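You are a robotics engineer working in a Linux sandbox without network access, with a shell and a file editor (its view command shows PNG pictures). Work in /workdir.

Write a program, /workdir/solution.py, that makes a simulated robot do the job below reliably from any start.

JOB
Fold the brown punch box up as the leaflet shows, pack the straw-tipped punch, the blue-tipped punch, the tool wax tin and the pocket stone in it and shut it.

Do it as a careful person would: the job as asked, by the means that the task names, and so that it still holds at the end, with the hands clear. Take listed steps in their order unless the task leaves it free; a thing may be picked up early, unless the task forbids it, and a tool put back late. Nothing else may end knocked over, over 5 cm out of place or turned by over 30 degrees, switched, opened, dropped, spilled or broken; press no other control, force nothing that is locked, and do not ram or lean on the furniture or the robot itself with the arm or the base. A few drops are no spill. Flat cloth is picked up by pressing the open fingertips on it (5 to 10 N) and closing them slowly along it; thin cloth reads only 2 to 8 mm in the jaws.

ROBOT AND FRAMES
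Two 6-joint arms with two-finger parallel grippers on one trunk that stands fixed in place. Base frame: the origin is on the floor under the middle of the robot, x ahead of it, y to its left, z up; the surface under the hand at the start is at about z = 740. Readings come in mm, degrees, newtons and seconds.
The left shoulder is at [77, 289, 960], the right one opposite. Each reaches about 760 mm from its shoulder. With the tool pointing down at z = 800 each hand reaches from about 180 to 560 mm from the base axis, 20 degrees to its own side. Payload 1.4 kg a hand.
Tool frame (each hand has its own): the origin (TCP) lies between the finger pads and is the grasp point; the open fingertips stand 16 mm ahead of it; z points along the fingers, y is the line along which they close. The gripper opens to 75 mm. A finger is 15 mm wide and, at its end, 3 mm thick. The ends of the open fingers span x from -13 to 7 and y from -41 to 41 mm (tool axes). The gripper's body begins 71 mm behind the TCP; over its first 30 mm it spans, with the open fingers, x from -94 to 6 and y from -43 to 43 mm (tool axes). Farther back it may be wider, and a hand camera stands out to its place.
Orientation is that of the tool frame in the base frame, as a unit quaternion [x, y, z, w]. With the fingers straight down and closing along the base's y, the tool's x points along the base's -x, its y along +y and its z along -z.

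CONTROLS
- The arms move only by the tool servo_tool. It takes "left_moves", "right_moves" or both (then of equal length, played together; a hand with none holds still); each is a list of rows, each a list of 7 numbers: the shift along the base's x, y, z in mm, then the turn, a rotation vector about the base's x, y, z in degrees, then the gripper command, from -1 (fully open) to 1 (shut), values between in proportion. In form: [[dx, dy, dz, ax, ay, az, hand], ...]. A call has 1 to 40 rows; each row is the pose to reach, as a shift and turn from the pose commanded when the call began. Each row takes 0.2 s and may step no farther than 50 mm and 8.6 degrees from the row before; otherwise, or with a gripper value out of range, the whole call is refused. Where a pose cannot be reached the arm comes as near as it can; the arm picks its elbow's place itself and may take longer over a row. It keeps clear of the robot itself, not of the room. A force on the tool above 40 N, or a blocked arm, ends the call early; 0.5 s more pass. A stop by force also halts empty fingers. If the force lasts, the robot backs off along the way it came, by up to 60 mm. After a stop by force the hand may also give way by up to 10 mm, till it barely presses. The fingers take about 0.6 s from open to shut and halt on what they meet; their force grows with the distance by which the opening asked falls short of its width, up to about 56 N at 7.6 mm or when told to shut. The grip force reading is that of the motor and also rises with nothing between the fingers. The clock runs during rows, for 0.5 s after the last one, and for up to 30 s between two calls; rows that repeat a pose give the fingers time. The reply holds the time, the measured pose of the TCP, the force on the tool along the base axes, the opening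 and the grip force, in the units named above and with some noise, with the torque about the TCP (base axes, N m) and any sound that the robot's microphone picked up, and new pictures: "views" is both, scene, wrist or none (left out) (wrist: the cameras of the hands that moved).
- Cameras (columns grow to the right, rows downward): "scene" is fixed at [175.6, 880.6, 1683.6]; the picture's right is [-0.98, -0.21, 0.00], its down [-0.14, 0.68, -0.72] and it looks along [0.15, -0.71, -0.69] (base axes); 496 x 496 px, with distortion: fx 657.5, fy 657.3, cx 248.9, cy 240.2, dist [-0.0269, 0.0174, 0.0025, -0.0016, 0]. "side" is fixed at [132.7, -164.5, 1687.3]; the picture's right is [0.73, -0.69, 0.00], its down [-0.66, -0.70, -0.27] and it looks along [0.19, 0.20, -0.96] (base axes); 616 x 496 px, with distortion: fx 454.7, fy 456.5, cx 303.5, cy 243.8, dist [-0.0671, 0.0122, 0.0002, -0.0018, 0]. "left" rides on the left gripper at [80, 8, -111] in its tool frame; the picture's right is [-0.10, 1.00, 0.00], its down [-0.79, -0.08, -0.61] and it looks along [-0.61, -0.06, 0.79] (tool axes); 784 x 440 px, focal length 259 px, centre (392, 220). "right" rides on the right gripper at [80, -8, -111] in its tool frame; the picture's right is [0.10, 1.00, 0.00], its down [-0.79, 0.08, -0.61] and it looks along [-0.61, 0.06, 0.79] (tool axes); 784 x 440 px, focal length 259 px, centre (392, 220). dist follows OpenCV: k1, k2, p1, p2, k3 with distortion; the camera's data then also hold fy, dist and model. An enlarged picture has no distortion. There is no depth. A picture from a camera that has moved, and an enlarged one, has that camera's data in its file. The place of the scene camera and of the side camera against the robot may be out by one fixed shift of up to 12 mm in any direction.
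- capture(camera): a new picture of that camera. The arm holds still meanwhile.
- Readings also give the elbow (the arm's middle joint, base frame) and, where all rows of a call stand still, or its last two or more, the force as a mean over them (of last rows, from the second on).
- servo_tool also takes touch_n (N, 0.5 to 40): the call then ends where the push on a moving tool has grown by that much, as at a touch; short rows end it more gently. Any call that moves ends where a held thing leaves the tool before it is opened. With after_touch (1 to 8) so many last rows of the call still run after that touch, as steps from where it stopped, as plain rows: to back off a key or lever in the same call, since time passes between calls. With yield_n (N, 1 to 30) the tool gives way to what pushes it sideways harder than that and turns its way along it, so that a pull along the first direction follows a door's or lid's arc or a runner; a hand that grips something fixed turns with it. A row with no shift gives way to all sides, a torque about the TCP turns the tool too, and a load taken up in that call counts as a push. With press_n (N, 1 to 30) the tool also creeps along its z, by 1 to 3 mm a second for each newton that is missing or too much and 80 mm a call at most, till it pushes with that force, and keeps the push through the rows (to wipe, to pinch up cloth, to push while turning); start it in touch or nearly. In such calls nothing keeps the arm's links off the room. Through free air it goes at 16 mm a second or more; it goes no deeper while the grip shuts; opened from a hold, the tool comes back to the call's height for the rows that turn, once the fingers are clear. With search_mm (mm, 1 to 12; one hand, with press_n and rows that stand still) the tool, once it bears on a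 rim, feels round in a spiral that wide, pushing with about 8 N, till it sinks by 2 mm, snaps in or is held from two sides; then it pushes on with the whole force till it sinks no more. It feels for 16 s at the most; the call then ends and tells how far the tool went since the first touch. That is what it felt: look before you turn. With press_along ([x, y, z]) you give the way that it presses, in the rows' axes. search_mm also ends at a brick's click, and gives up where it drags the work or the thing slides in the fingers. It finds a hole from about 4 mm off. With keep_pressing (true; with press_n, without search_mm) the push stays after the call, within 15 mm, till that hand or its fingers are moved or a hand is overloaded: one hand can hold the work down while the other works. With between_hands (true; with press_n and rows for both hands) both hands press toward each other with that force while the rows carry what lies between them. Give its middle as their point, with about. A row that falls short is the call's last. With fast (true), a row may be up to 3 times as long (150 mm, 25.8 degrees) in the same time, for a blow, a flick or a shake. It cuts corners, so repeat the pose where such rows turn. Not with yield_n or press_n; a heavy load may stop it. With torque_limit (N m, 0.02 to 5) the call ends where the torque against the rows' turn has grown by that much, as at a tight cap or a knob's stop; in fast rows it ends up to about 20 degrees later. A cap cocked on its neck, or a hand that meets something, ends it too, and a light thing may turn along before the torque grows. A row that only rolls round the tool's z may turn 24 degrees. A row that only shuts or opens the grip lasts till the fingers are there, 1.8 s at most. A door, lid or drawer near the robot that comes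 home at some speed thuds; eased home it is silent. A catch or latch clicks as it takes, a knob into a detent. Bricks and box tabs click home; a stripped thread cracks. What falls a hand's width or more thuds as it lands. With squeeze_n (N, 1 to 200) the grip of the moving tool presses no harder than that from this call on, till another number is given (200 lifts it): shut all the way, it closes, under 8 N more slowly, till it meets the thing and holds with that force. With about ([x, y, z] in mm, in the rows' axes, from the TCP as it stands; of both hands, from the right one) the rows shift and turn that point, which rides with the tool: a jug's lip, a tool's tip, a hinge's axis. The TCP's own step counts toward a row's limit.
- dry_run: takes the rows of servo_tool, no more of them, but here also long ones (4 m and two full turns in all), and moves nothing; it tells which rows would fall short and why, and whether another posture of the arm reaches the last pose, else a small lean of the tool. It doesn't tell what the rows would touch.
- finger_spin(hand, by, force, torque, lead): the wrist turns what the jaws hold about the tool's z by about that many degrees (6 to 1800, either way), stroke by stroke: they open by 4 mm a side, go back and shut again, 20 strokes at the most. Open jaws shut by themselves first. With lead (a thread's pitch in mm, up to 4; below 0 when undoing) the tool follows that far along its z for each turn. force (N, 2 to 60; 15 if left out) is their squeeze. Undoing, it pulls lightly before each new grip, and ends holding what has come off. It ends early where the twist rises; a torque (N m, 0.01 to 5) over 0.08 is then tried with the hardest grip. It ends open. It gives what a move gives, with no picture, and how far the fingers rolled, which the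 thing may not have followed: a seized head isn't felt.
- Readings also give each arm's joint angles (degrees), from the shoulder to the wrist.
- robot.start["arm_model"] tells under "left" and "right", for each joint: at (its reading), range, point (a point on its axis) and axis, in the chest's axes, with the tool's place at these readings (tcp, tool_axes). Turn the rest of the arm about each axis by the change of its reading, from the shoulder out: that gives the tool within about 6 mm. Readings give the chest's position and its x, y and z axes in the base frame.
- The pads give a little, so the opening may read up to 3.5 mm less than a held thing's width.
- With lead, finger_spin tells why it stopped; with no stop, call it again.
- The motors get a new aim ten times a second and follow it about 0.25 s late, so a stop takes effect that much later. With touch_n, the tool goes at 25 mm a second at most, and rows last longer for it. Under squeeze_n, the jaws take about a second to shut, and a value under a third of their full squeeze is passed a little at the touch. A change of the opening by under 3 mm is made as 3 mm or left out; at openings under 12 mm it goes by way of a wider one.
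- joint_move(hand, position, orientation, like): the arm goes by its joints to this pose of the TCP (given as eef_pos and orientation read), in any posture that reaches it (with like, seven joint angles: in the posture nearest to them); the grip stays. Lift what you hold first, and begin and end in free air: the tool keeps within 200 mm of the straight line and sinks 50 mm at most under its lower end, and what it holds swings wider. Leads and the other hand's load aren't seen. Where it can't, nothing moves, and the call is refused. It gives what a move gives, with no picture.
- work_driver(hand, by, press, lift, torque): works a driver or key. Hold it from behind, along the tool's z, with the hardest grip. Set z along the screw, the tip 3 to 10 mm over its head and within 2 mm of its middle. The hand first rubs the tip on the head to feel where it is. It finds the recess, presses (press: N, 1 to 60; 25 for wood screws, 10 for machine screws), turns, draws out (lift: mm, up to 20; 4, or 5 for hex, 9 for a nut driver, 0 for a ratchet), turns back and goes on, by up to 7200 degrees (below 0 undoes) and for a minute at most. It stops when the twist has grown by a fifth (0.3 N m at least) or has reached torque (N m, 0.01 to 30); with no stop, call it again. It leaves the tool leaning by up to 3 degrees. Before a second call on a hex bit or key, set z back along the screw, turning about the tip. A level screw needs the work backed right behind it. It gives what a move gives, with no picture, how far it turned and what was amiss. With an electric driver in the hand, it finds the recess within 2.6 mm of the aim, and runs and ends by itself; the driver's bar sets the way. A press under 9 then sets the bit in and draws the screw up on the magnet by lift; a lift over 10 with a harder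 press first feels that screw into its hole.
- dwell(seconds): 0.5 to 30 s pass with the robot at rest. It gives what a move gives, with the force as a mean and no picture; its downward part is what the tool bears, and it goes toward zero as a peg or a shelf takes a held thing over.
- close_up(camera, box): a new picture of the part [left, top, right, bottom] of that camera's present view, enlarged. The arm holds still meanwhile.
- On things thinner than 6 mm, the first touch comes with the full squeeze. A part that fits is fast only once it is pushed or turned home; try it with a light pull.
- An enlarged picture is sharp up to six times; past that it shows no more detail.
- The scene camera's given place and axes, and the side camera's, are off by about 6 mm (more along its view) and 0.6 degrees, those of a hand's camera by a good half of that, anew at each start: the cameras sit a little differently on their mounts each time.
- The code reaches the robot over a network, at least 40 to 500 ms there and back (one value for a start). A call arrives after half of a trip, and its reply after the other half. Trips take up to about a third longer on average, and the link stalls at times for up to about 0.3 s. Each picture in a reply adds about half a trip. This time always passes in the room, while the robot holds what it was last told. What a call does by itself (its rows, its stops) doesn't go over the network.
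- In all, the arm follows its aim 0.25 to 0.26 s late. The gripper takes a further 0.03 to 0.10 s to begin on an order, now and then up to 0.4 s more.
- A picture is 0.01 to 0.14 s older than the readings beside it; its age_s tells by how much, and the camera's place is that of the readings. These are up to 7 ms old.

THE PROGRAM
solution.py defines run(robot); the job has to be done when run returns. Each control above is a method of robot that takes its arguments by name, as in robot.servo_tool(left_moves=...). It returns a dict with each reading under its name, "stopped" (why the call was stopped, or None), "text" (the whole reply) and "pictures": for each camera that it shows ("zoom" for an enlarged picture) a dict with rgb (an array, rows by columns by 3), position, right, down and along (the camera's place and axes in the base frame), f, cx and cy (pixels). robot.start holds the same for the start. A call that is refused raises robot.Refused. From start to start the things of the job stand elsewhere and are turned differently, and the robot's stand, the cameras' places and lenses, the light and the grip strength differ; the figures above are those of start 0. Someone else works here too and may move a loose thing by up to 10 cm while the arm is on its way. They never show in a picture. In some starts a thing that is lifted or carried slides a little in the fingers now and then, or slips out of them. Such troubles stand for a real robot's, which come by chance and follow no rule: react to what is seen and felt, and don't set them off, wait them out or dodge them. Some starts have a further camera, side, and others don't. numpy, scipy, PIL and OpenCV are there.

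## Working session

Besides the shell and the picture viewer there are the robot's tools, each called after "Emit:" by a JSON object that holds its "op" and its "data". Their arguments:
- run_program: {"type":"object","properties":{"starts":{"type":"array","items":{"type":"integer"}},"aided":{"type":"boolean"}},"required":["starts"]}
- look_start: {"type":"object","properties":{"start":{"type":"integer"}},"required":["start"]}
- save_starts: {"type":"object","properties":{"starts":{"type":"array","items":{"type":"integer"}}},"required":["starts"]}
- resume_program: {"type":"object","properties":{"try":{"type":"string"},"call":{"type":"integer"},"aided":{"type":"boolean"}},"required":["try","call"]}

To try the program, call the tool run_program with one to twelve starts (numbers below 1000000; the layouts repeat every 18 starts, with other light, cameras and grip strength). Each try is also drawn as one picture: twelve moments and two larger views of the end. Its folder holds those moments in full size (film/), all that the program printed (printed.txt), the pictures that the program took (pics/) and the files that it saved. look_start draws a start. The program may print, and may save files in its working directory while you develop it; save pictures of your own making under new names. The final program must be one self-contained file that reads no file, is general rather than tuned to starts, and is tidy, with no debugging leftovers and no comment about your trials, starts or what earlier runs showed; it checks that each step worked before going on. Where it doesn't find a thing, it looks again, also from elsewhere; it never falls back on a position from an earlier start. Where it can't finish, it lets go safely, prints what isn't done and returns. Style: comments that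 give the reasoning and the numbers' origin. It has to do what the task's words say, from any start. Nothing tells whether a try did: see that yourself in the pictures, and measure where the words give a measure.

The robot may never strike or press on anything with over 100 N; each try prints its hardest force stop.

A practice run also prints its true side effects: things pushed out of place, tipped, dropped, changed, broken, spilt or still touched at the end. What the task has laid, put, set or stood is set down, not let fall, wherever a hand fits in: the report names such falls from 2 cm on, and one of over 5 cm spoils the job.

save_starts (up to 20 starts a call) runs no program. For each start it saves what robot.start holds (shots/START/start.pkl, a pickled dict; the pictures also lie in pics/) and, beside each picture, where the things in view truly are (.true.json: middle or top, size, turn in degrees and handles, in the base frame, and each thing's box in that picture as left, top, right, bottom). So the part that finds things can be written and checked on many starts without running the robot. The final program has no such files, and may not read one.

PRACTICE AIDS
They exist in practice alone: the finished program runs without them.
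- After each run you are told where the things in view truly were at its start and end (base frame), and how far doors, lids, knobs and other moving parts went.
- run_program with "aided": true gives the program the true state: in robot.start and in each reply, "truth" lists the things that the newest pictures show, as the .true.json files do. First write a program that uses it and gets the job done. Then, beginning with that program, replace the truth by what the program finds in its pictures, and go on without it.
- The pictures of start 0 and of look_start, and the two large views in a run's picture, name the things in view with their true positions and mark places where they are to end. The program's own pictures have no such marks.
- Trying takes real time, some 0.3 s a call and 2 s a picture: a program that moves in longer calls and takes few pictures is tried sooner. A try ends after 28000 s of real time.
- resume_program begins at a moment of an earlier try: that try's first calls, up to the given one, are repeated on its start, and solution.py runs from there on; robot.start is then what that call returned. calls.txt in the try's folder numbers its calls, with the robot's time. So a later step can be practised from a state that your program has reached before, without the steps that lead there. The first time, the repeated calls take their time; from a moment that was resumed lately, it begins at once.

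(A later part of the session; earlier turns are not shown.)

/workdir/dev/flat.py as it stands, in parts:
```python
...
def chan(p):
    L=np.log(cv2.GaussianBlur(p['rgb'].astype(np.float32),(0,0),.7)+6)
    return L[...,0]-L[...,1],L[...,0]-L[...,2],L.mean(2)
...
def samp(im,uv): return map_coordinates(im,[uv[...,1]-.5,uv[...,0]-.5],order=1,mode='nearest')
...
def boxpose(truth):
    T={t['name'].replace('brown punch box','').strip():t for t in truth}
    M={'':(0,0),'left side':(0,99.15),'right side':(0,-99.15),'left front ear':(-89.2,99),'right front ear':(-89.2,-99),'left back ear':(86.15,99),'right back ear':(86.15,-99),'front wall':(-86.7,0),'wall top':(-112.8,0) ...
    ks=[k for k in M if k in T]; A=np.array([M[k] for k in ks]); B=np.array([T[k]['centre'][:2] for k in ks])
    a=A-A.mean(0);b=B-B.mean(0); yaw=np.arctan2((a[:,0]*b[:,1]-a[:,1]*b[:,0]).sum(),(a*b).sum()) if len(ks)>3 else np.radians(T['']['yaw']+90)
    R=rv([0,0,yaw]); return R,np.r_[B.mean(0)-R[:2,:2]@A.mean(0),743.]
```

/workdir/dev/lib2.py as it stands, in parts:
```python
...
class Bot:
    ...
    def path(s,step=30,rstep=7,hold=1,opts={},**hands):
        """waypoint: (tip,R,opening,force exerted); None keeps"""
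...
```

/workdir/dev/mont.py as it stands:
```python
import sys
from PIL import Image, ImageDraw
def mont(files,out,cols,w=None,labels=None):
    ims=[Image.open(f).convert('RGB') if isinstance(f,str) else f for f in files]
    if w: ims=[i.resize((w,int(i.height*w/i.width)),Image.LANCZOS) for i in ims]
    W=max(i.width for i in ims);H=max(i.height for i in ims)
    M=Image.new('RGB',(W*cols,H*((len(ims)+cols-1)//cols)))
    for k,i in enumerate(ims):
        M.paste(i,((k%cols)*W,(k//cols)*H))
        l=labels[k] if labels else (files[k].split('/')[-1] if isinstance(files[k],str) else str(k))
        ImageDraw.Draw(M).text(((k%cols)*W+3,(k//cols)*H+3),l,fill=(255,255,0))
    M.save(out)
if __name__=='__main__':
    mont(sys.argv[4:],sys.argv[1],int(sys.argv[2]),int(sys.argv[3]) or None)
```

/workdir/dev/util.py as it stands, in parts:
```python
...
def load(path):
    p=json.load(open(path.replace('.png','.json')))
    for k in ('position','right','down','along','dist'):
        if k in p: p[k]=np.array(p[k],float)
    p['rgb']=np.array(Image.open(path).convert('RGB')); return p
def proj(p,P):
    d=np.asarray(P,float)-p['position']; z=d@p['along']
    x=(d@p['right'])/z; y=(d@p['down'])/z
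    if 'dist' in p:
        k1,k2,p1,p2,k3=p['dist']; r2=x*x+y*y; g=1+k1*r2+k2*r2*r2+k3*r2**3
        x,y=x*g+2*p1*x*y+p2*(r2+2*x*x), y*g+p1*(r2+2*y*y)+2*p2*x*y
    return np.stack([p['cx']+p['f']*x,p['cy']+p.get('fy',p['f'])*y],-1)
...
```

View /workdir/dev/m1.png

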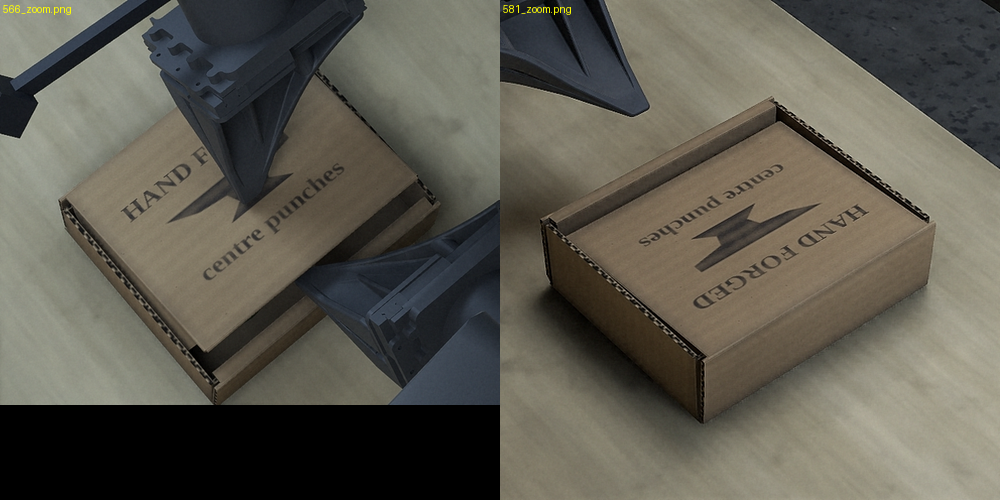

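```bash
cd /workdir; python3 dev/mont.py dev/m1.png 2 700 start0/pics/000_left.png start0/pics/000_right.png $(ls runs/048_start13/pics/*left.png | sed -n '2p;4p') $(ls runs/052_start13/pics/*right.png | sed -n '3p') $(ls runs/058_start13/pics/*right.png | sed -n '2p'); cat dev/flat.py; cat dev/k3.py | head -60
```

```text
import sys; sys.path.insert(0,'/workdir/dev')
from util import *
from kin import *
from scipy.ndimage import map_coordinates
HALF=[(-157,0),(-157,24.7),(-160,26.4),(-160,57.7),(-157,59.4),(-157,70.4),(-116,73.5),(-108.5,73.5),(-108.5,77.6),(-69,77.6),(-64,76.4),(-60.5,76.4),(-60.5,79.4),(-117.8,79.4),(-117.8,109),(-98,119.2),(-60.5,119.2),(-60.5,120.9),(61.3,120.9),(61.3,119.2),(94.5,119.2),(113.6,109.3),(113.6,79.4),(61.5,79.4),(61.5,76.3),(109.6,76.3),(109.6,72.3),(116,72.3),(117.5,79),(122.5,86.5),(131,94),(143,101.5),(156.5,108.4),(207,108.4),(220.5,72.3),(227.5,72.3),(227.5,67),(264,55.5),(264,0)]
OUT=np.array(HALF+[(u,-v) for u,v in HALF[-2:0:-1]],float)   # clockwise
SLOT=[np.array([(-58.7,a),(-54,a),(-54,b),(-58.7,b)]) for a,b in((23.5,60.2),(-60.2,-23.5))] # ccw
def samples(step=3):
    P=[];N=[];K=[]
    for poly in [OUT]+SLOT:
        for a,b in zip(poly,np.roll(poly,-1,0)):
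            L=np.linalg.norm(b-a)
            if L<6: continue
            t=(b-a)/L; n=np.array([-t[1],t[0]]); m=int(L/step)
            for s in (np.arange(m)+.5)/m*(L-3)+1.5:
                p=a+t*s; P.append(p);N.append(n)
                K.append(1 if (poly is not OUT or (76<abs(p[1])<79.6 and abs(n[1])>.9)) else 0)
    return np.c_[P,np.zeros(len(P))],np.c_[N,np.zeros(len(P))],np.array(K)
SP,SN,SK=samples()
def chan(p):
    L=np.log(cv2.GaussianBlur(p['rgb'].astype(np.float32),(0,0),.7)+6)
    return L[...,0]-L[...,1],L[...,0]-L[...,2],L.mean(2)
def moved(p,x,pivot):
    R=rv(x[3:6]); q=dict(p)
    for k in('right','down','along'): q[k]=R@p[k]
    q['position']=pivot+R@(p['position']-pivot)+x[:3]; return q
def samp(im,uv): return map_coordinates(im,[uv[...,1]-.5,uv[...,0]-.5],order=1,mode='nearest')
def fitcam(p,Rb,tb,pivot,x0=None,dbg=None):
    rg,rb,lum=chan(p); H,W=rg.shape
    P=SP@Rb.T+tb; N=SN@Rb.T
    x=np.zeros(6) if x0 is None else x0.copy()
    wm=np.median(rb[:H//3,W//3:2*W//3]); warm=(cv2.GaussianBlur(rb,(0,0),1.)>wm-.25)
    warm=cv2.morphologyEx(warm.astype(np.uint8),cv2.MORPH_CLOSE,np.ones((5,5))); warm=cv2.erode(warm,np.ones((3,3))).astype(float)
    for it,rad in enumerate([25,25,18,12,8,5,4,3,3,2,2]):
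        q=moved(p,x,pivot); uv=proj(q,P); t=proj(q,P+np.cross([0,0,1],N))-uv; t/=np.linalg.norm(t,axis=1)[:,None]
        n=np.c_[-t[:,1],t[:,0]]; n*=np.sign(((proj(q,P+N)-uv)*n).sum(1))[:,None]
        ok=((P-q['position'])@q['along']>30)&(uv[:,0]>4)&(uv[:,0]<W-4)&(uv[:,1]>4)&(uv[:,1]<H-4)
        band=((proj(q,P-[0,0,3])-uv)*n).sum(1)
        w=max(2,rad//3); ds=.5; o=np.arange(-rad-w,rad+w+.01,ds)
        def prof(im): return sum(samp(im,uv[:,None]+o[None,:,None]*n[:,None]+k*t[:,None]) for k in(-1,0,1))/3
        m=int(w/ds)
        def step(a,m2):
            c=np.c_[np.zeros(len(a)),np.cumsum(a,1)]; i=np.arange(m,len(o)-m)
            return ((c[:,i]-c[:,i-m2])-(c[:,i+1+m2]-c[:,i+1]))/m2
        sr=step(prof(rg),m); wp=prof(warm); oo=o[m:-m]
        c=np.c_[np.zeros(len(wp)),np.cumsum(wp,1)]; i=np.arange(m,len(o)-m); good=(c[:,i+m+1]-c[:,i-m])>2*m+.5
        if rad>4: S=sr*good/.05; ok&=SK==0; off=np.maximum(band,0)*.7
        else:
            dark=(band>1.2); S=np.where(dark[:,None],step(prof(lum),2)/.25,sr/.05)*good; ok&=dark|((SK==0)&(band<0)); off=0*band
        j=S.argmax(1); s=S.max(1); ok&=(s>.4)&(j>0)&(j<S.shape[1]-1); j=np.clip(j,1,S.shape[1]-2); I=np.arange(len(j))
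        a,b_,c_=S[I,j-1],S[I,j],S[I,j+1]; d=oo[j]+ds*np.clip(.5*(a-c_)/np.minimum(a-2*b_+c_,-1e-9),-.5,.5)-off
        J=np.stack([((proj(moved(p,x+e,pivot),P)-uv)*n).sum(1)/e.sum() for e in np.diag([.1]*3+[.001]*3)],1)
        dx=np.zeros(6); pr=np.diag(1/np.array([10,10,10,.07,.07,.07])**2)*(max(rad,3)/3)**2*(10 if rad>4 else 1)
        for k in range(8):
            r=d-J@dx; wt=ok/(1+(r/(rad*(.6 if k<3 else .2)))**2)**2
            dx=np.linalg.solve(J.T@(J*wt[:,None])+pr,J.T@(wt*d)-pr@x)
        x+=dx
    r=d-J@dx; inl=ok&(abs(r)<1)
    if dbg is not None:
        im=cv2.resize(p['rgb'],None,fx=2,fy=2,interpolation=cv2.INTER_CUBIC)
        for u,i_ in zip(proj(moved(p,x,pivot),P),inl):
            if abs(u).max()<5000: cv2.circle(im,(int(u[0]*2),int(u[1]*2)),1,(0,255,0) if i_ else (255,0,0),-1)
        dbg.append(Image.fromarray(im))
    return x,inl.sum(),ok.sum(),r[inl].std(),np.linalg.inv(J.T@(J*wt[:,None])+pr)
def boxpose(truth):
    T={t['name'].replace('brown punch box','').strip():t for t in truth}
    M={'':(0,0),'left side':(0,99.15),'right side':(0,-99.15),'left front ear':(-89.2,99),'right front ear':(-89.2,-99),'left back ear':(86.15,99),'right back ear':(86.15,-99),'front wall':(-86.7,0),'wall top':(-112.8,0),'inner wall':(-138.1,0),'back wall':(86.8,0),'lid':(168.4,0),'lid flap':(245.3,0),'left lid wing':(171.2,88.6),'right lid wing':(171.2,-88.6)}
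    ks=[k for k in M if k in T]; A=np.array([M[k] for k in ks]); B=np.array([T[k]['centre'][:2] for k in ks])
    a=A-A.mean(0);b=B-B.mean(0); yaw=np.arctan2((a[:,0]*b[:,1]-a[:,1]*b[:,0]).sum(),(a*b).sum()) if len(ks)>3 else np.radians(T['']['yaw']+90)
    R=rv([0,0,yaw]); return R,np.r_[B.mean(0)-R[:2,:2]@A.mean(0),743.]
import sys; sys.path.insert(0,'dev')
from kin import *
import pickle
from scipy.optimize import least_squares
np.set_printoptions(suppress=True,linewidth=200)
def grav(K,q):
    p,R,J,P=K.fk(q,True); A=J[3:].T
    pts=[(1,(P[1]+P[2])/2,1.47),(2,(P[2]+P[3])/2,.98),(3,P[4],.47),(4,P[5],.4),(5,p+R@[-42,0,-95],.6)]
    return np.array([sum(np.cross(c-P[i],[0,0,-9.81*m])@A[i] for j,c,m in pts if j>=i) for i in range(6)])/1000
for run in sys.argv[1:]:
  am,out=pickle.load(open(run+'/fit.pkl','rb'))
  for h in('left','right'):
    D=[o for o in out if o[0]==h and o[6]>100]; K=Kin(am[h],np.array([0,0,960.]))
    for mode in (0,1):
        def res(z,raw=False):
            o=[]
            for _,q,tcp,Rt,x,C,ni,r in D:
                J=K.fk(q,True)[2]; t=grav(K,q); dq=z[:6].copy()
                if mode: dq[1:5]+=z[12:16]*t[1:5]
                e=J@np.radians(dq)+np.r_[Rt@z[6:9],Rt@np.radians(z[9:12])]-x
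                if raw: o.append(np.r_[q,t,e[:3],np.degrees(e[3:])])
                else: o.append(np.linalg.cholesky(np.linalg.inv(C+np.diag([.7]*3+[.002]*3)**2)).T@e)
            if raw: return np.array(o)
            return np.r_[np.ravel(o),z[:6]/2,z[6:9]/3,z[9:12]/.5,z[12:]/1]
        s=least_squares(res,np.zeros(16),loss='soft_l1'); z=s.x
        print(run,h,mode,'dq',z[:6].round(2),'cam',z[6:12].round(2),'c',z[12:].round(2),'mad',np.median(abs(res(z,True)[:,12:]),0).round(2))
    print(res(z,True).round(1))
```

View /workdir/dev/m1.png

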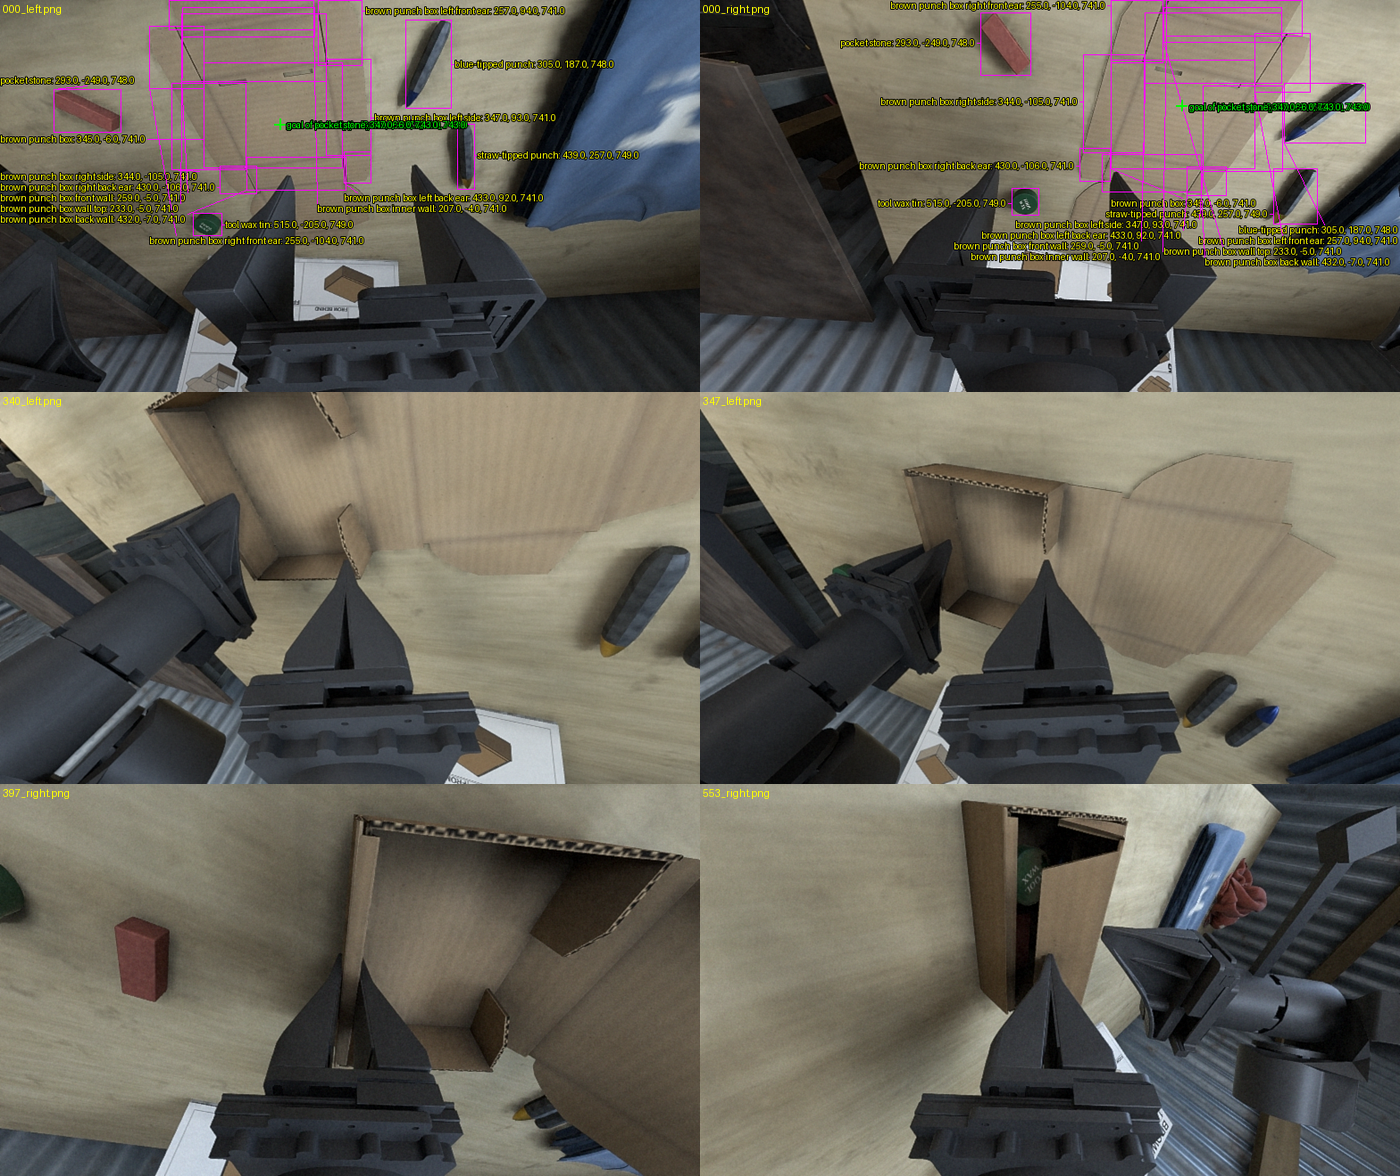

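```bash
cd /workdir; cat > dev/c2.py <<'E'
import sys; sys.path.insert(0,'/workdir/dev')
from flat import *
import pickle,glob
np.set_printoptions(suppress=True,linewidth=220,precision=2)
for s in range(18):
    S=pickle.load(open(f'shots/{s}/start.pkl','rb')); T=[]
    for f in glob.glob(f'shots/{s}/pics/*.true.json'):
        j=json.load(open(f)); T+=j if isinstance(j,list) else j.get('things',j.get('truth'))
    T=list({t['name']:t for t in T if 'centre' in t}.values()); R,t=boxpose(T); D={t['name']:t for t in T}
    o=f"{s:2d} box {t[:2].round()} {np.degrees(np.arctan2(R[1,0],R[0,0])):.0f} "
    for n,sy in (('straw-tipped punch',300),('blue-tipped punch',300),('tool wax tin',-300),('pocket stone',-300)):
        if n not in D: o+=' -'; continue
        c=np.array(D[n]['centre']); d=c[:2]-[60,sy]; rel=(D[n]['yaw']-np.degrees(np.arctan2(d[1],d[0]))+90)%180-90
        o+=f"| {c[0]:.0f},{c[1]:.0f} r{np.hypot(*d):.0f} a{rel:.0f} {D[n]['size'][0]:.0f}x{D[n]['size'][1]:.0f} "
    print(o, 'side' in S['pictures'])
    if s%3==0:
      o='     '
      for cam in ('scene','left','right'):
        p=S['pictures'][cam]; p={k:(np.array(v) if k!='model' else v) for k,v in p.items()}; rg,rb,l=chan(p)
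        G=np.array([(u,v,0) for u in range(-40,50,8) for v in range(-50,50,8)])@R.T+t; Tb=np.array([(u,v*sg,0) for u in range(-60,100,8) for v in (145,155) for sg in(1,-1)])@R.T+t
        o+=cam+' '
        for P in (G,Tb): uv=proj(p,P); o+=str(np.array([np.median(samp(a,uv)) for a in (rg,rb,l)]))
        if cam!='scene': o+=str(np.array([np.median(a[380:430,340:440]) for a in (rg,rb,l)]))
      print(o)
E
python3 dev/c2.py; python3 -c "
import pickle;S=pickle.load(open('shots/3/start.pkl','rb'));print(S.keys());print({k:(v if k!='rgb' else 0) for k,v in S['pictures']['left'].items()});print(S['arm_model']['left'])"
```

```text
 0 box [345.  -6.] -1 | 439,257 r381 a18 116x19 | 305,187 r270 a-1 95x17 | 515,-205 r465 a15 45x45 | 293,-249 r239 a35 60x22  True
     scene [0.14 0.32 4.9 ][0.07 0.22 4.97]left [0.08 0.25 4.9 ][0.03 0.17 4.99][-0.06 -0.17  3.95]right [0.09 0.24 5.01][0.04 0.17 5.08][-0.   -0.05  3.66]
 1 box [443. -48.] -149 | 244,222 r200 a-79 116x19 | 465,229 r411 a-18 95x17 | 358,-374 r307 a-83 45x45 | 450,-241 r394 a82 60x22  True
 2 box [408. -72.] -4 | 448,144 r418 a58 116x19 | 622,100 r597 a25 95x17 | 414,-290 r354 a-65 45x45 | 538,-364 r482 a68 60x22  True
 3 box [367.  12.] -4 | 419,197 r373 a61 116x19 | 286,191 r251 a-30 95x17 | 283,-168 r259 a-29 45x45 | 380,-162 r348 a71 60x22  True
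     scene [0.08 0.25 4.85][0.02 0.17 4.84]left [0.07 0.23 4.78][0.01 0.16 4.83][-0.09 -0.19  3.99]right [0.07 0.23 4.88][0.01 0.16 4.85][-0.08 -0.18  3.84]
 4 box [325. -29.] 10 | 389,232 r336 a-62 116x19 | 245,157 r234 a54 95x17 | 327,-215 r280 a-45 45x45 | 427,-262 r369 a-55 60x22  True
 5 box [ 508. -148.] 145 | 411,84 r412 a44 116x19 | 547,95 r528 a58 95x17 | 525,-419 r480 a4 45x45 | 440,-368 r386 a74 60x22  True
 6 box [346.  38.] -20 | 456,266 r397 a2 116x19 | 220,195 r191 a88 95x17 | 482,-200 r434 a29 45x45 | 383,-141 r360 a-51 60x22  True
     scene [0.05 0.19 4.87][-0.01  0.12  4.94]left [0.1  0.27 4.89][0.04 0.2  4.99][-0.04 -0.11  4.17]right [0.07 0.23 4.94][0.02 0.16 5.  ][-0.07 -0.16  3.9 ]
 7 box [479.  54.] 38 | 531,363 r475 a-12 116x19 | 424,263 r366 a80 95x17 | 476,-187 r431 a57 45x45 | 674,-196 r623 a-26 60x22  True
 8 box [432. 108.] -161 | 285,329 r227 a27 116x19 | 279,236 r228 a-2 95x17 | 378,-185 r338 a5 45x45 | 458,-149 r426 a13 60x22  True
 9 box [453.   1.] 171 | 500,252 r443 a83 116x19 | 297,197 r258 a64 95x17 | 269,-198 r233 a-0 45x45 | 450,-193 r404 a-54 60x22  True
     scene [0.12 0.38 4.51][0.06 0.31 4.63]left [0.1  0.33 4.78][0.05 0.28 4.91][-0.05 -0.08  4.11]right [0.12 0.39 4.76][0.07 0.32 4.86][-0.01  0.01  3.82]
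10 box [ 365. -116.] -6 | 334,124 r326 a-67 116x19 | 551,86 r536 a-61 95x17 | 321,-326 r262 a-14 45x45 | 468,-298 r408 a-50 60x22  True
11 box [456. -25.] -0 | 485,240 r429 a-68 116x19 | 365,311 r305 a18 95x17 | 508,-299 r448 a-25 45x45 | 603,-172 r558 a42 60x22  True
12 box [435.  45.] -30 | 377,244 r322 a-88 116x19 | 513,215 r461 a64 95x17 | 560,-234 r504 a-33 45x45 | 476,-237 r421 a84 60x22  True
     scene [0.07 0.24 4.7 ][0.01 0.17 4.86]left [0.1  0.3  4.95][0.05 0.21 5.06][-0.04 -0.1   4.18]right [0.1  0.28 4.9 ][0.06 0.23 4.97][-0.04 -0.11  4.31]
13 box [360. -50.] -3 | 471,128 r446 a-8 116x19 | 395,243 r340 a44 95x17 | 406,-231 r353 a-64 45x45 | 499,-212 r448 a69 60x22  True
14 box [348. -24.] 9 | 258,225 r212 a-83 116x19 | 464,286 r404 a5 95x17 | 366,-336 r308 a83 45x45 | 438,-200 r391 a42 60x22  True
15 box [301.  -8.] 19 | 444,206 r395 a-20 116x19 | 329,235 r277 a-21 95x17 | 246,-263 r190 a62 45x45 | 592,-139 r556 a-22 60x22  True
     scene [0.09 0.3  4.94][0.03 0.22 5.04]left [0.07 0.27 4.93][0.02 0.2  5.  ][-0.05 -0.08  4.04]right [0.08 0.28 5.05][0.02 0.2  5.16][-0.05 -0.08  3.94]
16 box [371.  84.] -5 | 403,232 r350 a-17 116x19 | 270,324 r211 a52 95x17 | 257,-226 r210 a-28 45x45 | 438,-207 r389 a-16 60x22  True
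17 box [391.  21.] 170 | 244,219 r201 a-85 116x19 | 487,304 r427 a51 95x17 | 250,-133 r253 a43 45x45 | 332,-217 r284 a23 60x22  True
dict_keys(['stopped', 'text', 'time_s', 'left_eef_pos', 'left_orientation', 'left_wrist_force', 'left_torque', 'left_opening', 'left_gripper_force', 'left_joint angles', 'left_elbow', 'right_eef_pos', 'right_orientation', 'right_wrist_force', 'right_torque', 'right_opening', 'right_gripper_force', 'right_joint angles', 'right_elbow', 'chest position', 'chest axes', 'pictures', 'arm_model'])
{'position': array([ 277.2,  175.5, 1062.8]), 'right': array([ 0.0964,  0.9953, -0.0088]), 'down': array([ 0.786 , -0.0707,  0.6143]), 'along': array([ 0.6107, -0.0661, -0.789 ]), 'f': 258.9, 'cx': 392.0, 'cy': 220.0, 'age_s': 0.047, 'rgb': 0}
{'at': [21.06, 20.91, 0.0, 86.21, 72.55, 89.54, 21.09], 'range': [[-148.0, 173.0], [-88.0, 118.0], [0.0, 0.0], [2.0, 175.0], [-88.0, 88.0], [2.0, 178.0], [-118.0, 118.0]], 'point': [[60.0, 300.0, -40.9], [78.7, 292.8, 0.0], [78.7, 292.8, 0.0], [166.6, 258.9, 246.6], [401.6, 168.5, 231.8], [438.9, 154.1, 158.1], [402.1, 168.0, 122.5]], 'axis': [[0.0, 0.0, -1.0], [0.3593, 0.9332, 0.0], [0.0, 0.0, 0.0], [0.3593, 0.9332, 0.0], [0.3593, 0.9332, 0.0], [0.9332, -0.3593, 0.0058], [-0.0025, 0.0095, 1.0]], 'slides': [False, False, False, False, False, False, False], 'tcp': [358.4, 166.7, -8.6], 'tool_axes': [[-1.0, -0.0005, -0.0025], [-0.0005, 1.0, -0.0095], [0.0025, -0.0095, -1.0]]}
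```

```bash
mkdir -p /workdir/src; cd /workdir/src; cat > a_geom.py <<'E'
import cv2
import numpy as np
from scipy.optimize import least_squares
from scipy.spatial.transform import Rotation

# ----------------------------------------------------------------------------------------------
# Geometry. Lengths are in mm, angles in degrees, forces in N. Positions are in the base frame,
# except that heights count from the table top.
# ----------------------------------------------------------------------------------------------
X, Y, UP = np.eye(3)
ZERO = np.zeros(3)
TABLE_TOP = 740.0 * UP
HANDS = ("left", "right")
OTHER = {"left": "right", "right": "left"}
OWN_SIDE = {"left": Y, "right": -Y}


class Trouble(Exception):
    """A step did not go as planned; the caller frees the hands, looks and tries again."""


def vec(x, y, z=0.0):
    return np.array([x, y, z], float)


def unit(v):
    return v / np.maximum(np.linalg.norm(v, axis=-1, keepdims=True), 1e-9)


def wrap(angle, period=360):
    return (angle + period / 2) % period - period / 2


def heading(v):
    return np.degrees(np.arctan2(v[1], v[0]))


def arc(start, angle, toward=UP):
    """The direction that lies `angle` from `start` on the way to the perpendicular `toward`."""
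    return start * np.cos(np.radians(angle)) + toward * np.sin(np.radians(angle))


def bearing(angle):
    return arc(X, angle, Y)


def at_height(p, z):
    return vec(p[0], p[1], z)


def turn(v):
    """Rotation matrix of a rotation vector given in degrees."""
    angle = np.sqrt(v @ v)
    if angle < 1e-9:
        return np.eye(3)
    k = np.array([[0, -v[2], v[1]], [v[2], 0, -v[0]], [-v[1], v[0], 0]]) / angle
    return np.eye(3) + np.sin(np.radians(angle)) * k + (1 - np.cos(np.radians(angle))) * k @ k


def turn_of(R):
    return Rotation.from_matrix(R).as_rotvec(degrees=True)


def attitude(yaw=0.0, lean=0.0, toward=Y):
    """Tool axes with the fingers down, turned by `yaw`, and the wrist leaning `toward` a level
    direction. At yaw 0 the jaws close along y and the camera is on the robot's side."""
    return turn(np.cross(UP, toward) * lean) @ turn(UP * yaw) @ np.diag([-1.0, 1.0, -1.0])


def facing(out, lean=0.0):
    """The attitude whose jaws close along `out`, with the wrist leaning that way."""
    return attitude(wrap(heading(out) - 90, 180), lean, out)


E
cat > b_box.py <<'E'
from a_geom import *
# ----------------------------------------------------------------------------------------------
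# The box. Flat coordinates (u, v) start in the middle of the base, u toward the lid and v to the
# left; w is the distance from the card's middle plane toward the inside. The outlines were
# measured in enlarged pictures of the flat blank.
# ----------------------------------------------------------------------------------------------
CARD = 3.0


def mirrored(points):
    return [(u, -v) for u, v in points]


def both_halves(points):
    return points + mirrored(points[::-1])


def blank_panels():
    """name: (parent, a point of the crease, direction from the crease into the panel, outline).
    Each outline begins and ends on the panel's own crease."""
    panels = {
        "base": (None, (0, 0), (1, 0), both_halves([(-64, 76.5), (64.3, 76.5)])),
        "front wall": ("base", (-64, 0), (-1, 0), both_halves([(-64, 76.4), (-69, 77.6), (-109.1, 77.6)])),
        "wall top": ("front wall", (-109.1, 0), (-1, 0), both_halves([(-109.1, 73.5), (-115.8, 73.5)])),
        "inner wall": ("wall top", (-115.8, 0), (-1, 0), both_halves(
            [(-115.8, 73.5), (-157, 70.4), (-157, 59.4), (-160, 57.7), (-160, 26.4), (-157, 24.7)])),
        "back wall": ("base", (64.3, 0), (1, 0), both_halves([(64.3, 76.3), (109.4, 76.3)])),
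        "lid": ("back wall", (109.4, 0), (1, 0), both_halves([(109.4, 72.3), (227.9, 72.3)])),
        "flap": ("lid", (227.9, 0), (1, 0), both_halves([(227.9, 67), (264, 55.5)])),
    }
    side = [(-60.5, 76.5), (-60.5, 120.9), (61, 120.9), (61, 76.5)]
    front_ear = [(-60.5, 79.4), (-117.8, 79.4), (-117.8, 109), (-98, 119.2), (-60.5, 119.2)]
    back_ear = [(61, 79.4), (113.6, 79.4), (113.6, 109.3), (94.5, 119.2), (61, 119.2)]
    wing = [(116, 72.3), (117.5, 79), (122.5, 86.5), (131, 94), (143, 101.5), (156.5, 108.4),
            (207, 108.4), (220.5, 72.3)]
    for name, sign, flip in (("left", 1, list), ("right", -1, mirrored)):
        panels[name + " side"] = ("base", (0, sign * 76.5), (0, sign), flip(side))
        panels[name + " front ear"] = (name + " side", (-60.5, sign * 99), (-1, 0), flip(front_ear))
        panels[name + " back ear"] = (name + " side", (61, sign * 99), (1, 0), flip(back_ear))
        panels[name + " wing"] = ("lid", (170, sign * 71.8), (0, sign), flip(wing))
    return panels


PANELS = blank_panels()
NAMES = list(PANELS)
SLOTS = [[(-58.7, a), (-54, a), (-54, b), (-58.7, b)] for a, b in ((23.5, 60.2), (-60.2, -23.5))]


def lineage(name):
    return [] if name is None else [name] + lineage(PANELS[name][0])


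# CARRIES[i, j]: panel i moves when the crease of panel j is bent.
CARRIES = np.array([[other in lineage(name) for other in NAMES] for name in NAMES])
RASTER_ORIGIN = np.array([170.0, 130.0])


def panel_raster():
    """The panel's number at each point of the flat blank (2 px a mm), and -1 off the card."""
    raster = np.full((520, 880), -1, np.int16)
    for k, name in enumerate(NAMES):
        corners = (np.array(PANELS[name][3]) + RASTER_ORIGIN) * 2
        cv2.fillPoly(raster, [np.round(corners).astype(np.int32)], k)
    return raster


RASTER = panel_raster()


def panel_under(uv):
    px = np.clip(np.round((uv + RASTER_ORIGIN) * 2), 0, [879, 519]).astype(int)
    return RASTER[px[..., 1], px[..., 0]]


def edge_points(spacing=3.5):
    """Points along every panel's edges: panel, place, outward direction, and whether the edge is
    a cut, which shows the dark flutes, or a crease."""
    rows = []
    outlines = [(k, PANELS[name][3], 1) for k, name in enumerate(NAMES)] + [(0, slot, -1) for slot in SLOTS]
    for k, outline, sign in outlines:
        corners = np.array(outline, float)
        sign *= np.sign(cv2.contourArea(corners.astype(np.float32), oriented=True))
        for a, b in zip(corners, np.roll(corners, -1, 0)):
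            length = np.linalg.norm(b - a)
            if length < 7:
                continue
            along = (b - a) / length
            out = sign * np.array([along[1], -along[0]])
            for s in np.linspace(3, length - 3, max(1, int(length / spacing) - 1)):
                p = a + along * s
                rows.append((k, *p, 0, *out, 0, panel_under(p + out) in (-1, k)))
    rows = np.array(rows, float)
    return rows[:, 0].astype(int), rows[:, 1:4], rows[:, 4:7], rows[:, 7] > 0


EDGE_PANEL, EDGE_PLACE, EDGE_OUT, EDGE_CUT = edge_points()


class Box:
    """Where the box lies and how far each crease is bent (0 is flat, 90 is folded)."""

    def __init__(self, centre=ZERO, yaw=0.0, angles=None):
        self.centre = at_height(centre, CARD / 2)
        self.yaw = yaw
        self.angles = dict(angles or dict.fromkeys(NAMES, 0.0))

    def bent(self, angles):
        return Box(self.centre, self.yaw, {**self.angles, **angles})

    def frame(self, name):
        parent, crease, into, _ = PANELS[name]
        if parent is None:
            return turn(UP * self.yaw), self.centre
        R, t = self.frame(parent)
        bend = turn(vec(into[1], -into[0]) * self.angles[name])
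        return R @ bend, t + R @ (vec(*crease) - bend @ vec(*crease))

    def frames(self):
        R, t = zip(*map(self.frame, NAMES))
        return np.array(R), np.array(t)

    def point(self, name, u, v, w=0.0):
        R, t = self.frame(name)
        return R @ vec(u, v, w) + t

    def spot(self, u, v, z=0.0):
        """The point at height z over (u, v) of the base's plane."""
        return at_height(self.point("base", u, v), z)

    def inward(self, name):
        """The direction in which a push folds this panel further."""
        return self.frame(name)[0][:, 2]

    def crease(self, name):
        """The middle of a panel's crease, and the way the panel would point if it were flat."""
        parent, crease, into, _ = PANELS[name]
        R, t = self.frame(parent)
        return R @ vec(*crease) + t, R @ vec(*into)

    @property
    def rear(self):
        return bearing(self.yaw)


E
cat > c_view.py <<'E'
from b_box import *
# ----------------------------------------------------------------------------------------------
# Seeing. Colours are log ratios, which do not depend on brightness. In every camera the card is
# about 0.055 redder (log R/G) than the table, and grey things are about 0.3 less warm (log R/B).
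# ----------------------------------------------------------------------------------------------
CARD_HUE = 0.055


def log_colours(rgb, blur):
    logs = np.log(cv2.GaussianBlur(rgb.astype(np.float32), (0, 0), blur) + 4)
    return logs[..., 0] - logs[..., 1], logs[..., 0] - logs[..., 2], logs.mean(2)


def disc(radius):
    return cv2.getStructuringElement(cv2.MORPH_ELLIPSE, (2 * radius + 1,) * 2)


def lookup(image, px, outside=0.0):
    """The image's values at pixel positions of any shape (..., 2)."""
    flat = (px.reshape(-1, 2) - 0.5).astype(np.float32)
    padded = np.resize(flat, (len(flat) // 1000 + 1, 1000, 2))
    values = cv2.remap(image, padded, None, cv2.INTER_LINEAR, borderValue=outside)
    return values.ravel()[:len(flat)].reshape(px.shape[:-1])


class View:
    """A picture with its camera's place and its colour maps, which count from the table's colour."""

    def __init__(self, picture, place=None, axes=None):
        self.rgb = picture["rgb"]
        self.place = picture["position"] - TABLE_TOP if place is None else place
        self.axes = np.array([picture[k] for k in ("right", "down", "along")]).T if axes is None else axes
        self.focal = np.array([picture["f"], picture.get("fy", picture["f"])])
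        self.middle = np.array([picture["cx"], picture["cy"]])
        self.distortion = picture.get("dist")
        red, warm, light = log_colours(self.rgb, 1.3)
        # Table and card are the bright, warm part of the picture; the table is the less red of them.
        lit = (light > np.percentile(light, 60)) & (warm > np.percentile(warm, 40))
        lit = lit if lit.sum() > 100 else light >= light.min()
        self.red = red - np.percentile(red[lit], 25)
        self.warm = warm - np.percentile(warm[lit], 35)
        self.light = log_colours(self.rgb, 0.6)[2]
        foreign = ((self.warm < -0.17) | (self.red > 0.38)).astype(np.uint8)
        foreign = cv2.morphologyEx(foreign, cv2.MORPH_OPEN, disc(2))
        self.clear = 1 - cv2.dilate(foreign, disc(2)).astype(np.float32)

    def project(self, points):
        local = (points - self.place) @ self.axes
        depth = np.maximum(local[..., 2], 1.0)
        x, y = local[..., 0] / depth, local[..., 1] / depth
        if self.distortion is not None:
            k1, k2, p1, p2, _ = self.distortion
            r2 = np.minimum(x * x + y * y, 1.0)
            gain = 1 + k1 * r2 + k2 * r2 * r2
            x, y = (x * gain + 2 * p1 * x * y + p2 * (r2 + 2 * x * x),
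                    y * gain + 2 * p2 * x * y + p1 * (r2 + 2 * y * y))
        return np.stack([x, y], -1) * self.focal + self.middle

    def nudge(self, change, pivot):
        """Moves the camera: three shifts, then three turns about `pivot`."""
        R = turn(change[3:])
        self.place = pivot + R @ (self.place - pivot) + change[:3]
        self.axes = R @ self.axes


def card_hits(frames, eye, points):
    """For each panel and point: how far beyond the point the line of sight meets the panel
    (below 0 where the panel hides the point), and NaN where it misses it."""
    R, t = frames
    start = np.einsum("kji,kj->ki", R, eye - t)[:, None]
    ray = (points - eye) @ R
    reach = -start[..., 2] / np.where(abs(ray[..., 2]) < 1e-6, 1e-6, ray[..., 2])
    on_card = panel_under(start[..., :2] + reach[..., None] * ray[..., :2]) == np.arange(len(R))[:, None]
    return np.where(on_card & (reach > 0), (reach - 1) * np.linalg.norm(points - eye, axis=1), np.nan)


class Edges:
    """The edges of a box as a view should show them. Two things mark an edge: the step of hue
    where card ends against the table, and the dark band of flutes where a cut faces the camera."""

    def __init__(self, view, box, panels):
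        self.view = view
        frames = box.frames()
        chosen = np.isin(EDGE_PANEL, [NAMES.index(name) for name in panels])
        panel = EDGE_PANEL[chosen]
        R = frames[0][panel]
        place = np.einsum("nij,nj->ni", R, EDGE_PLACE[chosen]) + frames[1][panel]
        out = np.einsum("nij,nj->ni", R, EDGE_OUT[chosen])
        along = np.cross(R[:, :, 2], out)
        to_eye = unit(view.place - place)
        across = unit(np.cross(along, to_eye))
        across *= np.where((across * out).sum(1) < 0, -1, 1)[:, None]
        px = view.project(place)
        sideways = view.project(place + across) - px
        tangent = unit(view.project(place + along) - px)
        normal = tangent[:, ::-1] * [-1, 1]
        scale = (sideways * normal).sum(1)
        normal, scale = normal * np.sign(scale)[:, None], abs(scale)
        width = np.where(EDGE_CUT[chosen], abs((R[:, :, 2] * across).sum(1)), 1) * CARD * scale
        hits = card_hits(frames, view.place, place)
        hits[panel, np.arange(len(panel))] = np.nan
        seen = ~(hits < -3).any(0) & (abs((along * to_eye).sum(1)) < 0.95)
        seen &= ((px > 3) & (px < np.array(view.light.shape[::-1]) - 3)).all(1)
        beyond = place + across * ((width / 2 + 3.5) / np.maximum(scale, 1e-3))[:, None]
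        rim = np.isnan(card_hits(frames, view.place, beyond)).all(0)
        rim &= abs((out * across).sum(1)) > 0.15
        band = EDGE_CUT[chosen] & ((out * to_eye).sum(1) > 0) & (width > 1.0)
        keep = seen & (rim | band)
        self.panel, self.place, self.across = panel[keep], place[keep], across[keep]
        self.px, self.tangent, self.normal = px[keep], tangent[keep], normal[keep]
        self.width, self.rim, self.band = width[keep], rim[keep], band[keep]

    def evidence(self, offsets):
        """For each edge point and each offset across the edge (px): the strength of the edge
        there (1 is a clear one), and whether the picture is free of other things there."""
        def read(image, across, lengths=(-3, -1.5, 0, 1.5, 3)):
            px = self.px[:, None] + (offsets + across[:, None])[..., None] * self.normal[:, None]
            return np.mean([lookup(image, px + s * self.tangent[:, None]) for s in lengths], 0)

        view, half = self.view, self.width / 2
        free = np.minimum(read(view.clear, half + 2.5, (0,)), read(view.clear, -half - 2.5, (0,))) > 0.5
        hue = (read(view.red, half - 2) - read(view.red, half + 2)) / (0.8 * CARD_HUE)
        inside = (read(view.light, half * 0.4) + read(view.light, -half * 0.4)) / 2
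        sides = read(view.light, half + 1.2), read(view.light, -half - 1.2)
        dark = (0.7 * np.minimum(*sides) + 0.3 * np.maximum(*sides) - inside) / 0.2
        strength = np.where(self.band[:, None], dark + 0.3 * np.clip(hue, -1, 1) * self.rim[:, None], hue)
        return strength * free, free

    def support(self):
        """For each edge point: 1 where the picture bears it out, -1 where not, 0 where hidden."""
        strength, free = self.evidence(np.arange(-1.5, 1.6, 0.75))
        return np.clip(2.5 * strength.max(1) - 1.4, -1, 1) * free[:, 2]


def search_box(view, box, panels, reach, spacing, yaws):
    """The best place within `reach` on a grid: card hue just inside the outline, table outside."""
    edges = Edges(view, box, panels)
    if not any(box.angles.values()):
        rim = EDGE_CUT & (panel_under((EDGE_PLACE + 8 * EDGE_OUT)[:, :2]) < 0)
        place, across = EDGE_PLACE[rim], EDGE_OUT[rim]
    else:
        R = turn(UP * box.yaw)
        place, across = (edges.place[edges.rim] - box.centre) @ R, edges.across[edges.rim] @ R
    every = max(1, len(place) // 110)
    pairs = place[::every] + np.array([-1, 1])[:, None, None] * across[::every] * max(3, spacing * 0.8)
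    hue = np.where(view.clear > 0.5, np.clip(view.red / CARD_HUE, 0, 1), np.nan).astype(np.float32)
    steps = np.arange(-reach, reach + 0.1, spacing)
    centres = box.centre + np.array([(x, y, 0) for x in steps for y in steps])
    best = (-np.inf, box)
    for yaw in box.yaw + np.asarray(yaws):
        px = view.project(centres[:, None, None] + pairs @ turn(UP * yaw).T)
        values = lookup(hue, px, np.nan)
        scores = np.nan_to_num(values[:, 0] - values[:, 1] - 0.2).sum(1)
        if scores.max() > best[0]:
            best = (scores.max(), Box(centres[scores.argmax()], wrap(yaw), box.angles))
    return best[1]


def fit_box(view, box, panels, camera_play, box_play, angle_play, radii=(9, 6, 4, 3, 2, 2)):
    """Draws the model's edges onto the picture's, by moving the camera, the box and the creases,
    each held back by its play (one standard deviation). Returns the box and the information
    matrix of the camera's place."""
    plays = np.r_[np.repeat(camera_play, 3), box_play[0], box_play, [angle_play.get(n, 0) for n in NAMES[1:]]]
    prior = np.diag(1 / np.maximum(plays, 1e-3) ** 2)
    total, pivot, information = np.zeros(len(plays)), box.centre, np.zeros((6, 6))
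    for radius in radii:
        edges = Edges(view, box, panels)
        if len(edges.px) < 10:
            break
        offsets = np.arange(-radius, radius + 0.1, 0.5)
        strength, _ = edges.evidence(offsets)
        ranked = np.tanh(strength / 1.5) * (1 - 0.25 * (offsets / radius) ** 2)
        peak, rows = ranked.argmax(1), np.arange(len(strength))
        inner = np.clip(peak, 1, len(offsets) - 2)
        a, b, c = (strength[rows, inner + i] for i in (-1, 0, 1))
        miss = offsets[inner] + 0.5 * np.clip(0.5 * (a - c) / np.minimum(a - 2 * b + c, -1e-6), -1, 1)
        trust = np.clip(2 * b - 0.8, 0, 1) * (peak == inner) * np.where(edges.band, 1, 0.6)
        pull = np.stack([((view.project(edges.place + e * 0.1) - edges.px) * edges.normal).sum(1) * 10
                         for e in np.eye(3)], 1)

        def twist(about):
            return np.radians(np.cross(edges.place - about, pull))

        columns = [-pull, -twist(pivot), pull[:, :2], twist(box.centre)[:, 2:]]
        for k, name in enumerate(NAMES[1:], 1):
            crease, into = box.crease(name)
            axis = np.cross(into, box.inward(PANELS[name][0]))
            columns.append((twist(crease) @ axis * CARRIES[edges.panel, k])[:, None])
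        J = np.hstack(columns)
        step = np.zeros(len(plays))
        for scale in np.geomspace(radius, max(0.8, radius / 4), 6):
            # Neighbouring points share their errors, hence the low weight for each.
            weight = trust / (1 + ((miss - J @ step) / scale) ** 2) ** 2 / (1.5 * scale ** 2)
            normal = J.T @ (J * weight[:, None])
            step = np.linalg.solve(normal + prior, J.T @ (weight * miss) - prior @ total)
        total += step
        information = normal[:6, :6]
        view.nudge(step[:6], pivot)
        angles = {n: box.angles[n] + (d if n in angle_play else 0) for n, d in zip(NAMES[1:], step[9:])}
        box = Box(box.centre + vec(*step[6:8]), wrap(box.yaw + step[8]), {**box.angles, **angles})
    return box, information


def agreement(view, box, panels=NAMES):
    """How many edge points the picture bears out, and their share of those in sight."""
    support = Edges(view, box, panels).support()
    return (support > 0).sum(), (support > 0).sum() / max(1, (support != 0).sum())


E
cd /workdir; cat > dev/t1.py <<'E'
import sys; sys.path[:0]=['/workdir/src','/workdir/dev']
from c_view import *
import pickle,glob,json,time,copy
from PIL import Image
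from mont import mont
np.set_printoptions(suppress=True,linewidth=220,precision=1)
def truth(s):
    T=[]
    for f in glob.glob(f'/workdir/shots/{s}/pics/*.true.json'):
        j=json.load(open(f)); T+=j if isinstance(j,list) else j.get('things',j.get('truth'))
    return list({t['name']:t for t in T if 'centre' in t}.values())
def draw(v,box,panels=NAMES,z=1):
    im=v.rgb.copy(); im[v.clear<.5]=im[v.clear<.5]*[.7,.7,1.3]; im=cv2.resize(im,None,fx=z,fy=z,interpolation=cv2.INTER_CUBIC); e=Edges(v,box,panels)
    for p,s,b in zip(e.px,e.support(),e.band): cv2.circle(im,(int(p[0]*z),int(p[1]*z)),1,((0,255,255) if b else (0,255,0)) if s>0 else (255,0,0) if s<0 else (0,0,255),-1)
    return Image.fromarray(im)
if __name__=='__main__':
  import flat
  ims=[]
  for s in range(0,18,int(sys.argv[1])):
    S=pickle.load(open(f'shots/{s}/start.pkl','rb')); R,t=flat.boxpose(truth(s)); yaw=heading(R[:,0]); o=f'{s:2d} '
    for cam,p in S['pictures'].items():
        t0=time.time(); v=View(p); b=search_box(v,Box(vec(400,0)),NAMES,200,10,np.arange(0,360,6)); b=search_box(v,b,NAMES,12,4,np.arange(-6,7,2))
        b,I=fit_box(v,b,NAMES,(8,3) if cam in HANDS else (1,.2),(20,8),{}); n,sh=agreement(v,b)
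        o+=f'| {cam} {(b.centre-t)[:2]} {wrap(b.yaw-yaw):.1f} n{n} {sh:.2f} '
        if s in(0,9): ims.append(draw(v,b))
    print(o,round(time.time()-t0,1))
  mont(ims[:4],'dev/m1.png',2)
E
python3 dev/t1.py 1
```

```text
 0 | scene [187.1 -49.3] 76.0 n73 0.28 | right [23.9  3.4] -3.8 n257 0.85 | left [-2.2  1.6] 2.3 n251 0.94 | side [-12.6  -5.6] 0.2 n248 0.92  3.3
 1 | scene [ 1.6 -6.1] -0.6 n251 0.94 | right [1.  6.9] 0.3 n296 0.96 | left [ -4.3 -28.8] -1.8 n255 0.96 | side [2.6 0.8] -0.3 n236 0.93  3.2
 2 | scene [-9.7 11.1] -0.4 n270 0.94 | right [ 4.2 -0.5] -1.6 n273 0.83 | left [13.9  5.2] 0.9 n262 0.93 | side [-0.3 -8.4] 0.0 n237 0.94  3.0
 3 | scene [6.5 2.5] -0.2 n278 0.94 | right [ 1.5 -2.8] -1.7 n295 0.92 | left [ 7.9 -5.8] 1.5 n256 0.95 | side [200.8 -65.2] 86.5 n57 0.30  4.1
 4 | scene [ -7.7 -20. ] 0.7 n251 0.87 | right [-12.7 -11.4] 1.4 n201 0.83 | left [  0.4 -26.8] 0.2 n278 0.95 | side [222.2  -6.4] -99.2 n70 0.36  4.2
 5 | scene [-3.3 11. ] 0.7 n303 0.94 | right [ 3.3 -4.9] -1.2 n197 0.79 | left [36.5 24.8] 2.8 n371 0.95 | side [-4.6  1.7] 0.4 n305 0.95  5.3
 6 | scene [ -8.5 -63.2] 7.8 n76 0.42 | right [-13.7   2. ] 1.2 n275 0.90 | left [-10.7  -3.1] 0.1 n214 0.95 | side [ 5.3 -0.9] 0.3 n258 0.96  5.3
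 7 | scene [  1.4 -11.6] 0.5 n313 0.97 | right [27.4 -9.4] -3.4 n262 0.91 | left [-7.3 -9.8] -1.7 n306 0.92 | side [-0.2 -5.6] 0.2 n266 0.95  3.7
 8 | scene [ 9.4 22.2] 0.2 n304 0.94 | right [41.1 -0.7] -4.9 n312 0.96 | left [6.2 0.7] -1.0 n227 0.93 | side [ 6.5 -8.3] -0.1 n291 0.96  3.6
 9 | scene [-16.9  -3.8] 0.1 n234 0.96 | right [  2.6 -19.9] -3.4 n280 0.85 | left [-5.4  8. ] -0.8 n265 0.95 | side [-1.1  3.6] 0.3 n152 0.89  3.8
10 | scene [ 9.7 -9.5] 0.3 n340 0.91 | right [ 3.  -9.6] -0.6 n294 0.90 | left [-13.9  -7.8] -4.8 n289 0.91 | side [2.4 2.3] 0.1 n241 0.95  4.7
11 | scene [ 9.6 -0.8] -0.2 n305 0.92 | right [32.3  5.3] -6.5 n231 0.92 | left [  3.6 -21.4] -1.8 n261 0.92 | side [-1.5 -2.7] -0.3 n295 0.92  4.5
12 | scene [5.3 5. ] 0.1 n306 0.95 | right [-62.2 -21.1] 5.0 n215 0.96 | left [-9.  12.4] 0.3 n326 0.95 | side [-10.2  -5.2] -0.3 n297 0.96  5.3
13 | scene [ 3.9 -3.7] -0.3 n269 0.94 | right [-4.9 -5.3] -2.2 n249 0.89 | left [ -4.3 -16.7] -3.0 n261 0.94 | side [-5.7 -5.3] 0.3 n141 0.89  4.7
14 | scene [-17.5  -6.4] 0.2 n361 0.95 | right [ 4.3 27.8] 3.0 n284 0.89 | left [-4.7  0.1] -1.3 n274 0.94 | side [-56.6 -10.8] -178.9 n64 0.44  3.3
15 | scene [ 3.3 -5.5] -0.3 n215 0.93 | right [-2.6 -4.6] 3.5 n207 0.81 | left [-23.   4.] -2.5 n228 0.97 | side [241.7  24. ] 67.1 n72 0.40  3.7
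16 | scene [ 173.1 -291.9] -153.1 n74 0.46 | right [-5.  -0.8] 1.5 n280 0.87 | left [12.4  8.3] 5.0 n282 0.95 | side [190.6  97.7] -79.4 n48 0.32  3.9
17 | scene [ -4.6 -13.5] -0.3 n232 0.94 | right [ 5.6 -1.2] -3.8 n228 0.93 | left [-11.4   8.6] -1.3 n212 0.87 | side [178.  65.] -85.6 n95 0.35  4.7
```

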